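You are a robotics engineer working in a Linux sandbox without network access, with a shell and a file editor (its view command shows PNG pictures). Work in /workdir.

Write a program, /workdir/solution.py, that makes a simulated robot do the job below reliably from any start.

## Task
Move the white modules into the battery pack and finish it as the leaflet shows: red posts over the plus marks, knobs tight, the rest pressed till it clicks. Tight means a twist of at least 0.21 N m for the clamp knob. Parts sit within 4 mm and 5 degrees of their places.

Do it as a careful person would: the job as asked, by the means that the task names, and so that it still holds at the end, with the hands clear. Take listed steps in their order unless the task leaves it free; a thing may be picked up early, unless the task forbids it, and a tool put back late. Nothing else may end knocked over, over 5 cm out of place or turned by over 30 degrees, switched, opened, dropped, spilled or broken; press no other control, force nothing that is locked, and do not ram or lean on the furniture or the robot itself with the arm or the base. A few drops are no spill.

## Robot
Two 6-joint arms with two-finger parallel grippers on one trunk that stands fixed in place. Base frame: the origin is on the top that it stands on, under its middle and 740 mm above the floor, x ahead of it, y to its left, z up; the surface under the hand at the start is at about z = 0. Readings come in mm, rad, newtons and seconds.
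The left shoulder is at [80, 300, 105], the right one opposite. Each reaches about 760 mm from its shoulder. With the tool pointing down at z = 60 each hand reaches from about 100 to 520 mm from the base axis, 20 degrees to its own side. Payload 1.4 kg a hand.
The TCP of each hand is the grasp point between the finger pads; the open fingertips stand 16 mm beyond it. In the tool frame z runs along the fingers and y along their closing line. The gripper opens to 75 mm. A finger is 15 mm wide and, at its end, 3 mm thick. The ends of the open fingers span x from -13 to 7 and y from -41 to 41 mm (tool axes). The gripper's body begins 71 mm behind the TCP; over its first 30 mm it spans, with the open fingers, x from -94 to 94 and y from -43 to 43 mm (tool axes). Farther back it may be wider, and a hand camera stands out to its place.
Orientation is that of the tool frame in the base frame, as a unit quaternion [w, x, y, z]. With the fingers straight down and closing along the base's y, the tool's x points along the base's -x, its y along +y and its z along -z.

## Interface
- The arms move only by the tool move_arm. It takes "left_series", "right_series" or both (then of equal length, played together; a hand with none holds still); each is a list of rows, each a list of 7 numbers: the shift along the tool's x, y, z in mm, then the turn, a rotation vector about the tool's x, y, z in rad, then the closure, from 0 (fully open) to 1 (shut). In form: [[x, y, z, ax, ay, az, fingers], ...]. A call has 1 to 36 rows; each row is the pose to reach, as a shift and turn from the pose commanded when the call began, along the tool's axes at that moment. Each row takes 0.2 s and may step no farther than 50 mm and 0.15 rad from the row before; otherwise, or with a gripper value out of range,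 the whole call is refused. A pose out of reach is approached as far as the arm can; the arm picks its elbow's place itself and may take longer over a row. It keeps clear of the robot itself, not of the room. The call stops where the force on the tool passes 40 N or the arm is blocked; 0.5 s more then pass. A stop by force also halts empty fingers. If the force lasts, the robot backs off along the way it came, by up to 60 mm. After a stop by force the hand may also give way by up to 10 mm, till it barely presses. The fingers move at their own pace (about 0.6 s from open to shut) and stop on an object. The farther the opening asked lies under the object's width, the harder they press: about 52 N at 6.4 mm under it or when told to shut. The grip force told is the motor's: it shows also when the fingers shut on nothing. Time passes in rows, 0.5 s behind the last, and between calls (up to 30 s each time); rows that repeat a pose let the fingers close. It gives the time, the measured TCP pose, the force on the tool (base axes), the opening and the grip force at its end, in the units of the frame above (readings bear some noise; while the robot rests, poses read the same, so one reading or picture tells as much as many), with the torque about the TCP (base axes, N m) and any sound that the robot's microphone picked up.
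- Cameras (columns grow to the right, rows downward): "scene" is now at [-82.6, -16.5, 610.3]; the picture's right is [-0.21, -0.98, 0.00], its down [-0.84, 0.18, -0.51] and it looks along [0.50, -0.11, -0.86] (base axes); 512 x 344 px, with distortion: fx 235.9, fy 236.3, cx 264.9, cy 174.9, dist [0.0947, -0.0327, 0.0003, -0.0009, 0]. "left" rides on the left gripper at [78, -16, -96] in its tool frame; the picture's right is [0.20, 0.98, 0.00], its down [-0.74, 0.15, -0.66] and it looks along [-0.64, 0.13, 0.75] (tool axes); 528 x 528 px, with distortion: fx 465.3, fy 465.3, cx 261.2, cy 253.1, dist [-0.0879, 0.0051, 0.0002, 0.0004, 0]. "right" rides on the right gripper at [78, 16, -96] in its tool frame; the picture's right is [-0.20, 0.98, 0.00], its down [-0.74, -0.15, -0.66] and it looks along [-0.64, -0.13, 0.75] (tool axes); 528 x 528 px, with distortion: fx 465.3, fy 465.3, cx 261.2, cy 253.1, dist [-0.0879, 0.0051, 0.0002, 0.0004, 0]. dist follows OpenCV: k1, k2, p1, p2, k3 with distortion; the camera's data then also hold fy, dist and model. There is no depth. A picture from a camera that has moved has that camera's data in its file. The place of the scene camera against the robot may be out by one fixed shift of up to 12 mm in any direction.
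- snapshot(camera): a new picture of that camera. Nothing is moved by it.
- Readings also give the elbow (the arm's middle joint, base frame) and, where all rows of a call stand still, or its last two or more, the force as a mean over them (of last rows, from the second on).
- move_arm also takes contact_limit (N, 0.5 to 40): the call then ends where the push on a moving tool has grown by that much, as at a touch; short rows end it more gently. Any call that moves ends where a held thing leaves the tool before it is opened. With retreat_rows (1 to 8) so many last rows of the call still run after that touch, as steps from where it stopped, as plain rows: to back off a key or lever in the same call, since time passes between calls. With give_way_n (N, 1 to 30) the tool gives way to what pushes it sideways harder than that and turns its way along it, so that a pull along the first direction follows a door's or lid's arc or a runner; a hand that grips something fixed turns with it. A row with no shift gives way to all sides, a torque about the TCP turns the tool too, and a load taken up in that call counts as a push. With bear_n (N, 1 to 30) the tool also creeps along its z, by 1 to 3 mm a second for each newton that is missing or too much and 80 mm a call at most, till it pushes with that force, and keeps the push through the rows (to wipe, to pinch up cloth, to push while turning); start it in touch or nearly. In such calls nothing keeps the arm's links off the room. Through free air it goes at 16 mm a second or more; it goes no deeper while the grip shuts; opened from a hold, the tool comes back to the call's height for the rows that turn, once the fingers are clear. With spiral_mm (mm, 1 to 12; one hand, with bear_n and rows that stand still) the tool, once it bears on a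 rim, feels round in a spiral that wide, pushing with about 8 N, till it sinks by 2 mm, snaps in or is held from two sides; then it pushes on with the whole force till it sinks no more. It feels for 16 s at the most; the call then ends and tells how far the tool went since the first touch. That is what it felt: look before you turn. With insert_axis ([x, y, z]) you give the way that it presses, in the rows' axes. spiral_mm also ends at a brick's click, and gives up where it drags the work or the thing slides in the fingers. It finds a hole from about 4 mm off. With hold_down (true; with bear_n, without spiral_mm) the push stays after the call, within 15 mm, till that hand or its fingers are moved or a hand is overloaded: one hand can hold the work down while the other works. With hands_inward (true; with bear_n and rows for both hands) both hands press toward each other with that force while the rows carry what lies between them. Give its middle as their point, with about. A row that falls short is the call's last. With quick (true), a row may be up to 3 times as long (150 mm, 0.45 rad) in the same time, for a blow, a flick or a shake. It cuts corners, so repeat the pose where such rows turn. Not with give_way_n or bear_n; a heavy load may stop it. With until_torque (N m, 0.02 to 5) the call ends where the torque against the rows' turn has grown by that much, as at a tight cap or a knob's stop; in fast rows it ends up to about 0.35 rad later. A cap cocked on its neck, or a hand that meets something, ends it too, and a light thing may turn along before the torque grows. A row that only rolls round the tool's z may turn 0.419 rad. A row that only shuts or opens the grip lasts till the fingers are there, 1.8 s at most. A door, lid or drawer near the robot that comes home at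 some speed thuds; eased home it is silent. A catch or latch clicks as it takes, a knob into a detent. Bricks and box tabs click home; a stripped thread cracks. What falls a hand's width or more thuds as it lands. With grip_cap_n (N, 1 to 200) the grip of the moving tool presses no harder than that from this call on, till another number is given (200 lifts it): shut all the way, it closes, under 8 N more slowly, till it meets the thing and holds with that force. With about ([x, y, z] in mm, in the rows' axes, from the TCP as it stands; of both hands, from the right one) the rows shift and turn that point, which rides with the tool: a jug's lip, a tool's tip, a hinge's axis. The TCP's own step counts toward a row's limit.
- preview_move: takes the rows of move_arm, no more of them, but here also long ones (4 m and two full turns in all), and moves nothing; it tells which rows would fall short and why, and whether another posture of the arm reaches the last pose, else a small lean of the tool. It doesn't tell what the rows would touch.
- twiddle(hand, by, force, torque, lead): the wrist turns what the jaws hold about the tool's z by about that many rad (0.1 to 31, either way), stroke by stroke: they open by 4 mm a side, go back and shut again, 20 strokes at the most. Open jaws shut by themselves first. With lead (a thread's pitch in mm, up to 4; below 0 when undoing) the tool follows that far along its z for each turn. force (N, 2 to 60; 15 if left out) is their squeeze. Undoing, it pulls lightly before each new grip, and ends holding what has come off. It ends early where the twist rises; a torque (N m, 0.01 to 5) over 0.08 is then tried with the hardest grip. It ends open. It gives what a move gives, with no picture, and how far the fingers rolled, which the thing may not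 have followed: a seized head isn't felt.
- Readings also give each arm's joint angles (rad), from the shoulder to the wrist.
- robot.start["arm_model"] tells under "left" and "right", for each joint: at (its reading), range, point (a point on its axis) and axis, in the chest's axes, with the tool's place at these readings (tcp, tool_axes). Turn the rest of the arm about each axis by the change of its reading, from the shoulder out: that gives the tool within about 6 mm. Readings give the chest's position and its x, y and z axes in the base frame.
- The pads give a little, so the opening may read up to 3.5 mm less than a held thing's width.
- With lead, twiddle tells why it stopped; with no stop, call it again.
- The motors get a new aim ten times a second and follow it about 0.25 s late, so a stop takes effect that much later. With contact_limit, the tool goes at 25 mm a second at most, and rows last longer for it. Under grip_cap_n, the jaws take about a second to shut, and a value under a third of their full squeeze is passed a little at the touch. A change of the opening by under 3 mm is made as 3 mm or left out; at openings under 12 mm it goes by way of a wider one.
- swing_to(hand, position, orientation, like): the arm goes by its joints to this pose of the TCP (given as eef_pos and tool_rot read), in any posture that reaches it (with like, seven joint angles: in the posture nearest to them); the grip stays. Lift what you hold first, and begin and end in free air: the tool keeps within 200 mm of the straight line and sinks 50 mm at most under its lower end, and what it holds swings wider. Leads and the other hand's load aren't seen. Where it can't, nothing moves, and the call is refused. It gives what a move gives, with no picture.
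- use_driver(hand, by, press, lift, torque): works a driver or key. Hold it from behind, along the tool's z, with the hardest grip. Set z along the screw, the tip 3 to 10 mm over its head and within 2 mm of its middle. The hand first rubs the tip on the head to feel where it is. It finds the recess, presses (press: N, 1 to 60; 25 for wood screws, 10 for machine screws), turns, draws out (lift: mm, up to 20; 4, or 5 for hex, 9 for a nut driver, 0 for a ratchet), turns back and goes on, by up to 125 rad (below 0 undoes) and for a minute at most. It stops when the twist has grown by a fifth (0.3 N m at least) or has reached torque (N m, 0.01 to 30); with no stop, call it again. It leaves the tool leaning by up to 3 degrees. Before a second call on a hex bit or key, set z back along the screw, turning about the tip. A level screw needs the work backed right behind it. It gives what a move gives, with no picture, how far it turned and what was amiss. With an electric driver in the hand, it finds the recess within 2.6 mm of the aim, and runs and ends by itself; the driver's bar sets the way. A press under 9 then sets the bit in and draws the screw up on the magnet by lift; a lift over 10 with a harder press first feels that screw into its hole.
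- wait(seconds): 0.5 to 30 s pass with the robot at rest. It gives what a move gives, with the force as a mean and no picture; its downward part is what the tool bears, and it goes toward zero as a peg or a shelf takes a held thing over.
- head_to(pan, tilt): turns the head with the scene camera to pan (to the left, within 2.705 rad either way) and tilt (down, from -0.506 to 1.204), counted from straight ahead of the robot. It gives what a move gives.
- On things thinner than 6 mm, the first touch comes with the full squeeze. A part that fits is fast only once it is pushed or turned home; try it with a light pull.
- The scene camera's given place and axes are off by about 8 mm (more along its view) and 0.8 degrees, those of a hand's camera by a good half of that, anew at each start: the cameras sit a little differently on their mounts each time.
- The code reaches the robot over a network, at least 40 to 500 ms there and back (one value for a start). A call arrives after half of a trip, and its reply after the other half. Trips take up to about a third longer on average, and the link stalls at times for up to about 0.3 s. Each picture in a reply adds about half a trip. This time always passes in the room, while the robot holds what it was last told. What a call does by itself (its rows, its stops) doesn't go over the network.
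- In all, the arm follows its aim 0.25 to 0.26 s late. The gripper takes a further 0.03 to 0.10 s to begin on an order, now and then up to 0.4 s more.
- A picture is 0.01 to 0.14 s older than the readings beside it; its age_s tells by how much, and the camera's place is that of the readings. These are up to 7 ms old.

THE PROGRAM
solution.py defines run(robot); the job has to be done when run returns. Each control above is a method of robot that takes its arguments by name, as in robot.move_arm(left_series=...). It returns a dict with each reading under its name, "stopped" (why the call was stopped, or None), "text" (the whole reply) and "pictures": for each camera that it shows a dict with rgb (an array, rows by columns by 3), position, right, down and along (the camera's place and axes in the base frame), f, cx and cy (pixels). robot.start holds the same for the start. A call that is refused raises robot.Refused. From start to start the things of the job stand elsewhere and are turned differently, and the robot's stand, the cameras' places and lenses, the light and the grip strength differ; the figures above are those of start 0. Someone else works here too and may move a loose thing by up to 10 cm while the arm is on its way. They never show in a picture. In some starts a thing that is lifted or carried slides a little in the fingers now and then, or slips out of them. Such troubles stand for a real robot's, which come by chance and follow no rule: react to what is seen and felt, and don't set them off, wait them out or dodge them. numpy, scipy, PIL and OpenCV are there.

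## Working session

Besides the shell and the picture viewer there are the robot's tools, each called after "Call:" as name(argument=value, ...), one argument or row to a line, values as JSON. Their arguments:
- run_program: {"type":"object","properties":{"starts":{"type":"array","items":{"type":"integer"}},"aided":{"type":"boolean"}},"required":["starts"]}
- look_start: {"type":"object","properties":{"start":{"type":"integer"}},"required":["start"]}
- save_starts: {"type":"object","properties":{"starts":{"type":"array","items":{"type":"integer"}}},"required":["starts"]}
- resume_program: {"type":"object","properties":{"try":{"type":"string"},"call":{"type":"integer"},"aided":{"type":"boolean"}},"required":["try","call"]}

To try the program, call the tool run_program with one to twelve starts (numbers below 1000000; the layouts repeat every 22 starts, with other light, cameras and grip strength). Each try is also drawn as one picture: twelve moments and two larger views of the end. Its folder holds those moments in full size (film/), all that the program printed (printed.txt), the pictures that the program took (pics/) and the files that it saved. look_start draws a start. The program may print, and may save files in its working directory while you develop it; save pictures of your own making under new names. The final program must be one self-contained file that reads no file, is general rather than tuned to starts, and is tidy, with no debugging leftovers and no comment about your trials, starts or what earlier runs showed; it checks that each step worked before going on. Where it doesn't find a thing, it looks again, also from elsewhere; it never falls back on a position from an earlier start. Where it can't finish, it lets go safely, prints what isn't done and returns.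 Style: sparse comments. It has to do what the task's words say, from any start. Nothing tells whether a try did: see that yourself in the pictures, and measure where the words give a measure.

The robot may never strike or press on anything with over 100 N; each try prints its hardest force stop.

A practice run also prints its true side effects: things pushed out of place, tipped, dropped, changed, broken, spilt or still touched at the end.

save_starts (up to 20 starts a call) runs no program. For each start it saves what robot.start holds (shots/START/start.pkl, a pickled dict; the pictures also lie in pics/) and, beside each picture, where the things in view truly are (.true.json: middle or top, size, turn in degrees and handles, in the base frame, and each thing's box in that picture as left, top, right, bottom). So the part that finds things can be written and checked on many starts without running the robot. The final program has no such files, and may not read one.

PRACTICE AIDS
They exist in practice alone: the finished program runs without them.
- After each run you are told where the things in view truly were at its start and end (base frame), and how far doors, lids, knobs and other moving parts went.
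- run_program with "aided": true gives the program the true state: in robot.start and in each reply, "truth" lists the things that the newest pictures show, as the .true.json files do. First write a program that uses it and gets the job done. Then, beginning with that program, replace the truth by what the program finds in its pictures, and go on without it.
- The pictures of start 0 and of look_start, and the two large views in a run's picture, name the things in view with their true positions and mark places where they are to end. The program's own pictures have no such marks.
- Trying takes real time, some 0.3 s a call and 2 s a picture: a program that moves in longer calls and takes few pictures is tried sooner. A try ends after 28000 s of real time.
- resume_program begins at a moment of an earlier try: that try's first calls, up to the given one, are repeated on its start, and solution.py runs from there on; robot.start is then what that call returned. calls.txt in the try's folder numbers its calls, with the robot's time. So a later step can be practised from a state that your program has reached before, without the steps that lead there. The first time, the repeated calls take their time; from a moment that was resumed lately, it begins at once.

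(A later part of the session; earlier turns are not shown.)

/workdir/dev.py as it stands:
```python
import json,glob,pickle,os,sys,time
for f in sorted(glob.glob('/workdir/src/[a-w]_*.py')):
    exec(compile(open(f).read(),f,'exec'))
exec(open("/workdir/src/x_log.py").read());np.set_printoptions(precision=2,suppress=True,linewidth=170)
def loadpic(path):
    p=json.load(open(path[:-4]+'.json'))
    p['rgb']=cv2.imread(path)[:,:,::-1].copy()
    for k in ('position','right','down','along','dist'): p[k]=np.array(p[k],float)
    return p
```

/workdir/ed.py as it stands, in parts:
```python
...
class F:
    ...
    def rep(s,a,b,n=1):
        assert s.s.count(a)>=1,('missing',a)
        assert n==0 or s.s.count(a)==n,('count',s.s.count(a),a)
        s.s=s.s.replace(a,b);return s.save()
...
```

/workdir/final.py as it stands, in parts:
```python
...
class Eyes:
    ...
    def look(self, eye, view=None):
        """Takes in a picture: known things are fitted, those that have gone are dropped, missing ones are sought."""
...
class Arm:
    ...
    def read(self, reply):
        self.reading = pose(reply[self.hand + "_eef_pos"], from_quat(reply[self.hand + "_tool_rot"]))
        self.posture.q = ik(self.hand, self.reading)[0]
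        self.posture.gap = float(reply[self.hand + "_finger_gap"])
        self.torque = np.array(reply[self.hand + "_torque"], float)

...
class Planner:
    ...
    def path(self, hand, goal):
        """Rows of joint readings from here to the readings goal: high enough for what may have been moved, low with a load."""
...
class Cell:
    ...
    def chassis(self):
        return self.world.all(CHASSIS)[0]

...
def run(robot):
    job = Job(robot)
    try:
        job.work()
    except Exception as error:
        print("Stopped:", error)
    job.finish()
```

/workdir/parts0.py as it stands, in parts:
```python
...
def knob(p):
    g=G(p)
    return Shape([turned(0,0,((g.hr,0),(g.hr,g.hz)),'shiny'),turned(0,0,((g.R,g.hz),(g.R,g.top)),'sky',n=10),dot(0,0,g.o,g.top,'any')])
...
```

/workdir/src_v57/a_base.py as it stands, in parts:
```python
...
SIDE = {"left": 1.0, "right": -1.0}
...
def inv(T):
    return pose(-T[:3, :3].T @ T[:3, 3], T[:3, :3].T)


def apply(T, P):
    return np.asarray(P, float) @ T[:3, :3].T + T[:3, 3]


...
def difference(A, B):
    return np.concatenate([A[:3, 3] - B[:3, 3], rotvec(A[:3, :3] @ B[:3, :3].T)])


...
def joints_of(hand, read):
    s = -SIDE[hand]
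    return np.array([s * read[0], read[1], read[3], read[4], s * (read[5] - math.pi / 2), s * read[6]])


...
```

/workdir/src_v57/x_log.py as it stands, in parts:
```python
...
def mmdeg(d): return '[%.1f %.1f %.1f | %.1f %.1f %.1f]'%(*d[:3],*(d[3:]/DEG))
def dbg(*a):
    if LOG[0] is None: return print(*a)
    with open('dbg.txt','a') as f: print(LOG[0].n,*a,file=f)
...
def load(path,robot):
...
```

```bash
cd /workdir && sed -n 2180,2315p final.py; cat src/x_log.py
```

```text
    return rows or [postures[-1]]


# Both arms and the cameras together: getting about, and finding what is on the table.

PARKED = np.array([1.35, -0.05, 1.0, 1.3, 0.0, 0.0])


class Cell:
    def __init__(self, robot):
        self.robot, self.world = robot, World()
        self.arms = {hand: Arm(robot, self.world, hand) for hand in HANDS}
        self.arms["left"].other, self.arms["right"].other = self.arms["right"], self.arms["left"]
        self.eyes = Eyes(robot, self.world)
        self.planner = Planner(self.world, self.eyes.ground)
        self.parked, self.started, self.surveyed = set(), False, False

    @property
    def chassis(self):
        return self.world.all(CHASSIS)[0]

    def go(self, hand, q):
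        self.arms[hand].follow(self.planner.path(hand, q))

    def park(self, hand):
        if hand not in self.parked:
            self.go(hand, PARKED * (SIDE[hand], 1, 1, 1, 1, 1))
            self.parked.add(hand)

    def take_up(self, hand):
        """Makes a hand the working one, with the other out of its way."""
        self.park(self.arms[hand].other.hand)
        self.parked.discard(hand)
        return self.arms[hand]

    def travel(self, hand, T):
        self.go(hand, self.take_up(hand).joints_for(T))

    def nearer_hand(self, point):
        return "left" if point[1] > 0 else "right"

    def bring_camera(self, point, distance=330.0, aside=0.0, hands=HANDS):
        """Sets a hand's camera where it sees a point; gives that hand, or None where there is no such view."""
        for hand in sorted(hands, key=lambda hand: hand != self.nearer_hand(point)):
            if np.linalg.norm(point - arm_foot(hand)) < 900:
                self.take_up(hand)
                T = self.planner.view_pose(hand, point, distance, aside)
                with contextlib.suppress(NoWay):
                    if T is not None:
                        self.travel(hand, T)
                        return hand
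        return None

    def look_at(self, point, distance=330.0, aside=0.0, hands=HANDS):
        hand = self.bring_camera(point, distance, aside, hands)
        return self.eyes.look(hand) if hand else []

    def scan(self, pans=(0.0, 0.6, -0.6), tilt=1.0):
        for hand in HANDS:
            self.park(hand)
        fitted = []
        for pan in pans:
            self.robot.head_to(pan=pan, tilt=tilt)
            fitted += self.eyes.look("scene")
        return fitted

    def lift_clear(self):
        """Raises both hands from where they start, straight up."""
        for hand, arm in self.arms.items():
            if hand not in self.parked:
                arm.follow(rows_through(hand, [arm.posture.q, self.planner.raised(hand, arm.posture.q, 240)]))

    def calibrate(self, hand):
        middle = apply(self.chassis.T, (0, -24, 10))
        toward = unit((arm_foot(hand) - middle) * (1, 1, 0)) * max(np.linalg.norm(arm_foot(hand) - middle) - 520, 0)
        for distance, aside in ((400, 0), (300, 0.9), (300, -0.9)):
            self.look_at(middle + toward, distance, aside, [hand])

    def search(self, kinds, patient=True, looks=30):
        """Follows up leads and looks over the table that nothing accounts for, till none of these kinds is missing."""
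        eyes, ground = self.eyes, self.eyes.ground
        fresh = np.min([np.linalg.norm(ground.points - arm_foot(hand), axis=-1) for hand in HANDS], axis=0) < 740
        for leaflet in self.world.all(LEAFLET):
            x, y, _ = np.moveaxis(apply(inv(leaflet.T), ground.points), -1, 0)
            fresh &= (np.abs(x) > 235 + 0.4 * y) | (y < -15)
        lost = [eyes.last_seen.pop(kind) for kind in kinds if kind in eyes.last_seen]
        for count in range(looks if patient else 9 * len(lost)):
            wanted = set(kinds) & set(eyes.missing())
            if not wanted:
                break
            if count == 12:
                eyes.lost |= wanted
                self.scan()
            eyes.leads = [(kind, T, score) for kind, T, score in eyes.leads if eyes.lacks(kind) and eyes.is_vacant(kind, T)]
            leads = [3 * score * ground.near(apply(T, kind.shape.middle), 25) for kind, T, score in eyes.leads if kind in wanted]
            worth = np.max([0.6 * ground.unexplained(self.planner.obstacles()) + 0.01 * ground.outline] + leads, axis=0)
            worth = worth + sum(1.5 * ground.near(point, 130) * ground.outline for point in lost)
            place = ground.points[np.unravel_index((worth * fresh).argmax(), worth.shape)]
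            fresh = fresh * (1 - 0.75 * ground.near(place, 80))
            eyes.leads = [(kind, T, score * (0.4 if np.linalg.norm(T[:2, 3] - place[:2]) < 70 else 1)) for kind, T, score in eyes.leads]
            self.look_at(place, 330, (0, 0.8, -0.8)[count % 3])

    def regain(self, things):
        """Looks for things that may have been moved together, ever farther from where they were."""
        hands = [hand for hand, arm in self.world.arms.items() if not arm.held]
        for shift in (3, 12, 45):
            self.world.shake(things, shift)
            pan = math.atan2(things[0].T[1, 3], things[0].T[0, 3] + 80)
            if things[0] in self.scan([pan]) + self.look_at(things[0].T[:3, 3], hands=hands):
                return
        raise Missing(f"the {things[0]} is not where it was")

    def survey(self):
        for hand in HANDS if not self.started else ():
            self.world.fit(hand, self.eyes.view_of(hand, self.robot.start["pictures"][hand]), None, least=0.45)
        self.started = True
        self.lift_clear()
        self.scan()
        if not self.world.all(CHASSIS):
            self.scan((0.3, -0.3), 0.85)
            self.search([CHASSIS])
        if not self.world.all(CHASSIS):
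            raise Missing("the chassis was not found")
        for hand in HANDS:
            self.calibrate(hand)
        for hand in HANDS:
            self.park(hand)
        self.eyes.drop_guesses()
        self.scan()
        self.search(KINDS, looks=12)
        self.surveyed = True


# Picking a part up and setting it down.

SLIDES = (spread((0.3, 0.1, 0.3), (0.2, 0.6, 0.2)), spread((4, 0.5, 4), (1, 6, 1)), spread((8, 1, 8), (2, 20, 2)))
import os, sys, time, pickle, traceback, json
np.set_printoptions(precision=1,suppress=True,linewidth=170)
CFG=json.load(open('/workdir/cfg.json')) if os.path.exists('/workdir/cfg.json') else {}
class Log:
    def __init__(s,robot):
        s.robot=robot; s.calls=[]; s.start=robot.start; s.Refused=robot.Refused; s.base=0
    def __getattr__(s,name):
        if name.startswith('__'): raise AttributeError(name)
        def f(**kw):
            t0=time.time()
            r=getattr(s.robot,name)(**kw)
            SPENT[name]=SPENT.get(name,0)+time.time()-t0
            s.calls.append((name,kw,{k:v for k,v in r.items() if k!='pictures'},None))
            if r.get('stopped'): dbg('STOPPED',r['stopped'].split(';')[0])
            odd=[k for k in r if k not in KNOWN and 'stopped in' not in k and 'stops so' not in k and 'joints allow' not in k and 'mean force' not in k]
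            if odd: dbg('KEYS',{k:r[k] for k in odd})
            return r
        return f
    def save(s): pickle.dump(({},s.calls),open('log.pkl','wb'));pickle.dump(LAGS,open('lags.pkl','wb'))
    @property
    def n(s): return s.base+len(s.calls)
KNOWN=['truth','taken','stopped','text','t','chest position','chest axes','head pan, tilt','pictures']+[h+'_'+k for h in HANDS for k in ('eef_pos','tool_rot','contact_force','torque','finger_gap','grasp_force','joint angles','elbow')]
LOG=[None];SPENT={};LAGS=[]
def mmdeg(d): return '[%.1f %.1f %.1f | %.1f %.1f %.1f]'%(*d[:3],*(d[3:]/DEG))
def dbg(*a):
    if LOG[0] is None: return print(*a)
    with open('dbg.txt','a') as f: print(LOG[0].n,*a,file=f)
def shared():
    d={}
    for k in KINDS:
        d['k'+k.name]=k;d['s'+k.name]=k.shape
        for i,g in enumerate(k.grasps): d['g%d%s'%(i,k.name)]=g
    for n in ('Job','World','Arm','Eyes','Planner','Ground','Thing','Posture','Lag','Seat','Grasp','Edges','Glimpse','View','Balance'): d['c'+n]=globals()[n]
    return d
def dump(job,path):
    ids={id(v):k for k,v in shared().items()};ids[id(job.robot)]='robot'
    class P(pickle.Pickler):
        def persistent_id(s,o): return ids.get(id(o))
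    P(open(path,'wb')).dump(job)
def load(path,robot):
    d=shared();d['robot']=robot
    class U(pickle.Unpickler):
        def persistent_load(s,k): return d.get(k)
    job=U(open(path,'rb')).load()
    job.planner.__dict__.setdefault('failures',[]);job.__dict__.setdefault('attempt',None);job.eyes.__dict__.setdefault('last_seen',{});job.eyes.__dict__.setdefault('lost',set());job.eyes.__dict__.setdefault('glimpses',{})
    job.__dict__.setdefault('promise',None);job.__dict__.setdefault('started',True);job.__dict__.setdefault('surveyed',True)
    for t in job.world.things: t.__dict__.setdefault('fallen',False);t.__dict__.setdefault('setbacks',0);t.__dict__.setdefault('unseen',0);t.__dict__.setdefault('support',1);t.__dict__.setdefault('votes',0);t.__dict__.setdefault('dropped',t.fallen)
    for s in sum(job.steps,[]): s.__dict__.setdefault('meant',inv(job.chassis.T)@s.thing.T if s.thing else None)
    if 'balances' not in job.eyes.__dict__:
        job.eyes.balances={e:Balance() for e in job.eyes.tables}
        for e,v in job.eyes.tables.items(): job.eyes.balances[e].colours=list(v)
    return job
class Enough(BaseException): pass
def checkpoint(job):
    if LOG[0] is None: return
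    dump(job,'ck_%d.pkl'%LOG[0].n); dbg('---')
    if sum(s.thing is not None for st in job.steps for s in st)>=CFG.get('parts',99): raise Enough()

if CFG.get('drops'):
    _go=Cell.go;DROPPED={}
    def go(self,hand,q):
        arm=self.arms[hand];t=arm.posture.held
        rng=np.random.default_rng(int(abs(q.sum())*1e6))
        p=CFG['drops'].get(t.kind.name,0) if t else 0
        if t and not t.dropped and DROPPED.get(t.kind,0)<CFG.get('most',2) and rng.random()<p:
            DROPPED[t.kind]=DROPPED.get(t.kind,0)+1
            call=arm.call
            def spoilt(name,**kw):
                if name!='move_arm': return call(name,**kw)
                rows=kw[hand+'_series'];k=min(len(rows)-1,int(rng.integers(4,8) if rng.random()<0.4 else rng.integers(4,max(len(rows),5))))
                rows=[r[:6]+[1.0 if i<k else max(0,1-(t.width+5)/75)] for i,r in enumerate(rows[:k+3])]
                del arm.call
                call(name,**{hand+'_series':rows})
                arm.closure=rows[-1][6];arm.command,arm.adrift=arm.reading,True
                dbg('DROP',t,'row',k,'at',self.world.where(t)[:3,3])
                raise Slip('forced drop')
            arm.call=spoilt
        try: _go(self,hand,q)
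        finally: arm.__dict__.pop('call',None)
    Cell.go=go
    def work(self):
        self.persist(self.survey, lambda: self.surveyed, 6)
        for seats in self.steps:
            if not self.persist(lambda: self.advance(seats), lambda: all(seat.fast for seat in seats), 10 + 2 * len(seats)):
                dbg('STEP FAILED',seats[0].kind.name)
                if self.held: self.arms[self.held.hand].grip(70);self.recover()
    Job.work=work
    def clamp(self,seats):
        for s in seats: s.fast=True
    Job.clamp=clamp
```

```bash
cd /workdir && export OMP_NUM_THREADS=1 OPENBLAS_NUM_THREADS=1 && head -12 src/a_base.py && python - <<'E'
from ed import F
F('a').rep('''def joints_of(hand, read):
    s = -SIDE[hand]
    return np.array([s * read[0], read[1], read[3], read[4], s * (read[5] - math.pi / 2), s * read[6]])


''','')
F('a').rep('''import collections
import contextlib
import functools
import itertools
import math
import numpy as np
import cv2
''','''"""Builds the battery pack as its leaflet shows, finding and following the parts by fitting their shapes to the pictures."""

import collections
import contextlib
import functools
import itertools
import math

import cv2
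import numpy as np
''')
F('d').rep('''        self.edge, self.t, self.uv, self.normal = edge[keep], t[keep], uv[keep], normal[keep]
        self.points = apply(inv(M), Q[keep])
''','''        self.uv, self.normal, self.points = uv[keep], normal[keep], apply(inv(M), Q[keep])
''')
F('d').rep('''        edge, t, Q, uv, normal = edge[keep], t[keep], Q[keep], uv[keep], normal[keep]
''','''        Q, uv, normal = Q[keep], uv[keep], normal[keep]
''')
F('d').rep('return len(self.t)','return len(self.uv)')
F('k').rep('''        fitted = self.eyes.look(hand)
        dbg('wound', knob in fitted, mmdeg(difference(inv(self.chassis.T) @ knob.T, np.eye(4)))) #dbg
''','''        self.eyes.look(hand)
''')
F('k').rep('''            with contextlib.suppress(Trouble, self.robot.Refused):
''','''            with contextlib.suppress(Trouble, self.robot.Refused, ValueError, LookupError):
''')
E
grep -n "\.t\b" src/[a-k]_*.py; ./mk.sh; python mkfinal.py; python lint.py | grep -v "unused local" | head -8; diff -r src src_v57 | head -80; cat rp.py; cat ends.py
```

```text
import collections
import contextlib
import functools
import itertools
import math
import numpy as np
import cv2
from scipy.spatial import ConvexHull
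from scipy.spatial.transform import Rotation

HANDS = ("left", "right")
SIDE = {"left": 1.0, "right": -1.0}
2892 lines; leftovers: []
unused globals ['run']
attrs stored never read []
methods never used []
read never stored ['Refused', 'as_matrix', 'as_quat', 'as_rotvec', 'cached_property', 'choice', 'default_rng', 'from_euler', 'from_matrix', 'from_quat', 'from_rotvec', 'grasp', 'head_to', 'integers', 'islice', 'lru_cache', 'namedtuple', 'partial', 'product', 'reduceat', 'snapshot', 'start', 'stop', 'suppress', 'tools', 'uniform', 'vertices']
comments:
124 # Arm kinematics. Joints: pan, shoulder, elbow, wrist pitch, wrist yaw, roll; signs as for the right arm.
222 # Shapes: unions of convex solids, each lofted through rings of corners.
224 # name: hue (deg), its half width, least and most saturation, least and most brightness (the table's is 1)
diff -r src/a_base.py src_v57/a_base.py
1,2d0
< """Builds the battery pack as its leaflet shows, finding and following the parts by fitting their shapes to the pictures."""
< 
8,9d5
< 
< import cv2
10a7
> import cv2
137a135,139
> 
> 
> def joints_of(hand, read):
>     s = -SIDE[hand]
>     return np.array([s * read[0], read[1], read[3], read[4], s * (read[5] - math.pi / 2), s * read[6]])
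diff -r src/d_view.py src_v57/d_view.py
148c148
<         Q, uv, normal = Q[keep], uv[keep], normal[keep]
---
>         edge, t, Q, uv, normal = edge[keep], t[keep], Q[keep], uv[keep], normal[keep]
162c162,163
<         self.uv, self.normal, self.points = uv[keep], normal[keep], apply(inv(M), Q[keep])
---
>         self.edge, self.t, self.uv, self.normal = edge[keep], t[keep], uv[keep], normal[keep]
>         self.points = apply(inv(M), Q[keep])
168c169
<         return len(self.uv)
---
>         return len(self.t)
diff -r src/k_work.py src_v57/k_work.py
105,106c105
<         off = difference(inv(self.chassis.T) @ seat.thing.T, seat.meant)
<         shift, tilt = (8.5, 22) if seat.kind in CLICKING and not seat.fast else (6, 8) if seat.kind is PLUG else (3.5, 4)
---
>         off, slack = difference(inv(self.chassis.T) @ seat.thing.T, seat.meant), seat.kind in CLICKING and not seat.fast
108c107
<         return np.linalg.norm(off[:3]) < shift and np.linalg.norm(off[3:5]) < tilt * DEG
---
>         return np.linalg.norm(off[:3]) < 3.5 + 5 * slack and np.linalg.norm(off[3:5]) < (4 + 18 * slack) * DEG
253c252,253
<         self.eyes.look(hand)
---
>         fitted = self.eyes.look(hand)
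>         dbg('wound', knob in fitted, mmdeg(difference(inv(self.chassis.T) @ knob.T, np.eye(4)))) #dbg
342c342
<             with contextlib.suppress(Trouble, self.robot.Refused, ValueError, LookupError):
---
>             with contextlib.suppress(Trouble, self.robot.Refused):
# rp.py RUN ck upto [calls to draw]: replays logged replies through the present code
import sys,os
exec(open('devw.py').read())
class Done(BaseException): pass
class Replay:
    class Refused(Exception): pass
    def __init__(s,d,n,upto):
        s.d=d;s.calls=pickle.load(open(d+'/log.pkl','rb'))[1];s.upto=upto
        s.start={'pictures':{h:loadpic(d+'/pics/000_%s.png'%h) for h in HANDS}} if os.path.exists(d+'/pics/000_left.png') else None
        C=[l.split() for l in open(d+'/calls.txt') if l.split()[0].isdigit()]
        s.base=int(C[-1][0])-len(s.calls);s.n=n
        P=sorted(glob.glob(d+'/pics/*.png'),key=lambda p:int(os.path.basename(p).split('_')[0]))
        S=[s.base+i+1 for i,c in enumerate(s.calls) if c[0]=='snapshot'];s.pics=dict(zip(S,P[-len(S):]))
    def __getattr__(s,name):
        if name.startswith('__'): raise AttributeError(name)
        def f(**kw):
            s.hook(s.n)
            if s.n>=s.upto: raise Done()
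            c=s.calls[s.n-s.base];s.n+=1
            if c[0]!=name: print('DIVERGED at',s.n,c[0],name);raise Done()
            r=dict(c[2])
            if name=='snapshot': r['pictures']={c[1]['camera']:loadpic(s.pics[s.n])};s.last=(s.n,c[1]['camera'])
            return r
        return f
def replay(run,ck,upto,draw=(),each=None,scale=1.2):
    d='runs/'+run;R=Replay(d,ck,upto);R.last=(0,None);job=load(d+'/ck_%d.pkl'%ck,R);ims=[]
    take=job.eyes.view_of
    def view_of(eye,p): R.view=take(eye,p);return R.view
    job.eyes.view_of=view_of
    def hook(n):
        if each: each(n,job,R)
        if R.last[0]==n and n in draw:
            im=overlay(job.world,R.last[1],R.view,scale);cv2.putText(im,str(n),(3,14),0,0.5,(0,255,255),1);ims.append(im)
    R.hook=hook
    globals()['dbg']=lambda *a:print(R.n,*a)
    try: job.work()
    except Done: pass
    if ims: tile(ims,min(len(ims),2 if scale>1 else 3))
    return job
if sys.argv[0]=='rp.py':
    def each(n,job,R):
        c=R.calls[n-R.base-1];hand=next((h for h in HANDS if h+'_series' in c[1]),None)
        if hand: T=job.world.tool(hand);print(n,hand,len(c[1][hand+'_series']),'tool',T[:3,3],'z',T[:3,2]*10,'F',c[2][hand+'_contact_force'],'gap',c[2][hand+'_finger_gap'],'q',job.world.arms[hand].q/DEG)
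        else: print(n,c[0])
    job=replay(sys.argv[1],int(sys.argv[2]),int(sys.argv[3]),[int(a) for a in sys.argv[4:]],each)
import sys,cv2,glob,os,numpy as np
# for each run: the last hand picture and the pack in the end view
ims=[]
for d in sorted(glob.glob('runs/%s_*'%sys.argv[1])):
    P=sorted(glob.glob(d+'/pics/*.png'),key=lambda p:int(os.path.basename(p).split('_')[0]))
    a=cv2.imread([p for p in P if 'scene' not in p][-1])[::-1,::-1];a=cv2.resize(a,(400,400),interpolation=cv2.INTER_AREA)
    b=cv2.imread(sorted(glob.glob(d+'/film/*.png'))[-1])
    hsv=cv2.cvtColor(b,cv2.COLOR_BGR2HSV);m=((hsv[...,0]>5)&(hsv[...,0]<16)&(hsv[...,1]>150)&(hsv[...,2]>110)).astype(np.float32)
    m=cv2.GaussianBlur(m,(0,0),25);y,x=np.unravel_index(m.argmax(),m.shape)
    b=cv2.getRectSubPix(b,(150,150),(float(x),float(y)));b=cv2.resize(b,(400,400),interpolation=cv2.INTER_CUBIC)
    im=np.hstack([a,b]);cv2.putText(im,d[5:],(3,14),0,0.5,(0,255,255),1);ims.append(im)
while len(ims)%2: ims.append(0*ims[0])
cv2.imwrite('v/m.png',np.vstack([np.hstack(ims[i:i+2]) for i in range(0,len(ims),2)]))
```

Call:
save_starts(
  starts=[157],
)

```text
shots/157: start.pkl, pics/000_scene.true.json, pics/000_right.true.json, pics/000_left.true.json
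```

```bash
cd /workdir && ls runs | tail -13; cat devw.py | head -30; grep -n "def loadpic" -A12 dev.py; ls runs/058_*157* | head -5
```

```text
058_start157
058_start158
058_start159
058_start160
058_start161
058_start162
058_start163
058_start164
058_start165
058_start166
058_start167
058_start168
x027_start39
exec(open('fitgeo.py').read())
def world_from(r):
    W=World()
    for h in HANDS: W.arms[h].q=ik(h,reading(r,h))[0];W.arms[h].gap=r[h+'_finger_gap']
    return W
def overlay(W,eye,view,scale=2,extra=()):
    im=cv2.resize(np.clip(view.rgb,0,255).astype(np.uint8)[:,:,::-1].copy(),None,fx=scale,fy=scale,interpolation=cv2.INTER_CUBIC)
    C=W.camera(eye)[0];sc=W.scene(eye)
    for k,t in enumerate(W.things):
        E=Edges(view,C,sc,k,step=2.5 if eye=='scene' else 4,most=600)
        for p in E.uv: cv2.circle(im,(int((p[0]+0.5)*scale*16-8),int((p[1]+0.5)*scale*16-8)),10,(0,255,255),-1,cv2.LINE_AA,4)
    if eye in HANDS: im=im[::-1,::-1].copy()
    for t,txt in extra:
        p=view.project(apply(inv(C)@W.where(t),t.shape.middle))
        if eye in HANDS: p=np.array([view.w,view.h])-p
        cv2.putText(im,txt,(int(p[0]*scale)+8,int(p[1]*scale)-8),0,0.4,(0,255,0),1)
    return im
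def tile(ims,cols,out='v/m.png'):
    ims=list(ims);H=max(i.shape[0] for i in ims);Wd=max(i.shape[1] for i in ims)
    ims=[cv2.copyMakeBorder(i,0,H-i.shape[0],0,Wd-i.shape[1],cv2.BORDER_CONSTANT) for i in ims]
    while len(ims)%cols: ims.append(np.zeros_like(ims[0]))
    cv2.imwrite(out,np.vstack([np.hstack(ims[i:i+cols]) for i in range(0,len(ims),cols)]))
KN={'pack chassis':CHASSIS,'pack module':MODULE,'cooling spacer':SPACER,'clamp frame':FRAME,'clamp knob':KNOB,'busbar link':LINK}
def truth_pose(t):
    T=flat(*t['centre'][:2],t['yaw']*DEG,t['foot_top_z'][0])
    return T@pose((0,24,0)) if t['name']=='pack chassis' else T
def load_truth(s):
    out={}
    for c in ('scene','left','right'):
        d=json.load(open(f'shots/{s}/pics/000_{c}.true.json'))
5:def loadpic(path):
6-    p=json.load(open(path[:-4]+'.json'))
7-    p['rgb']=cv2.imread(path)[:,:,::-1].copy()
8-    for k in ('position','right','down','along','dist'): p[k]=np.array(p[k],float)
9-    return p
calls.txt
ck_0.pkl
ck_103.pkl
ck_112.pkl
ck_123.pkl
```

```bash
cd /workdir && export OMP_NUM_THREADS=1 OPENBLAS_NUM_THREADS=1 && cat > rfinal.py <<'E'
import sys,pickle,glob,os,json,time,cv2,numpy as np
import final
def loadpic(path):
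    p=json.load(open(path[:-4]+'.json'))
    p['rgb']=cv2.imread(path)[:,:,::-1].copy()
    for k in ('position','right','down','along','dist'): p[k]=np.array(p[k],float)
    return p
class Done(BaseException): pass
class R:
    class Refused(Exception): pass
    def __init__(s,d,st):
        s.calls=pickle.load(open(d+'/log.pkl','rb'))[1];s.n=0
        s.start=pickle.load(open('shots/%d/start.pkl'%st,'rb'))
        P=sorted(glob.glob(d+'/pics/*.png'),key=lambda p:int(os.path.basename(p).split('_')[0]))
        S=[i+1 for i,c in enumerate(s.calls) if c[0]=='snapshot'];s.pics=dict(zip(S,P[-len(S):]))
    def __getattr__(s,name):
        if name.startswith('__'): raise AttributeError(name)
        def f(**kw):
            c=s.calls[s.n];s.n+=1
            if c[0]!=name: print('DIVERGED at',s.n,'of',len(s.calls),c[0],name);raise Done()
            r=dict(c[2])
            if name=='snapshot': r['pictures']={c[1]['camera']:loadpic(s.pics[s.n])}
            return r
        return f
t=time.time();r=R(sys.argv[1],int(sys.argv[2]))
try: final.run(r)
except Done: pass
print(r.n,len(r.calls),'%.0fs'%(time.time()-t))
E
timeout 400 python rfinal.py runs/058_start157 157
```

```text
The pack is finished.
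835 835 137s
```

```bash
cd /workdir && cp final.py solution.py && cp -r src src_v59 && cp final.py final_v59.py && md5sum solution.py && grep -c "open(" solution.py
```

```text
26174af096214acef1d71182f558d919  solution.py
0
```

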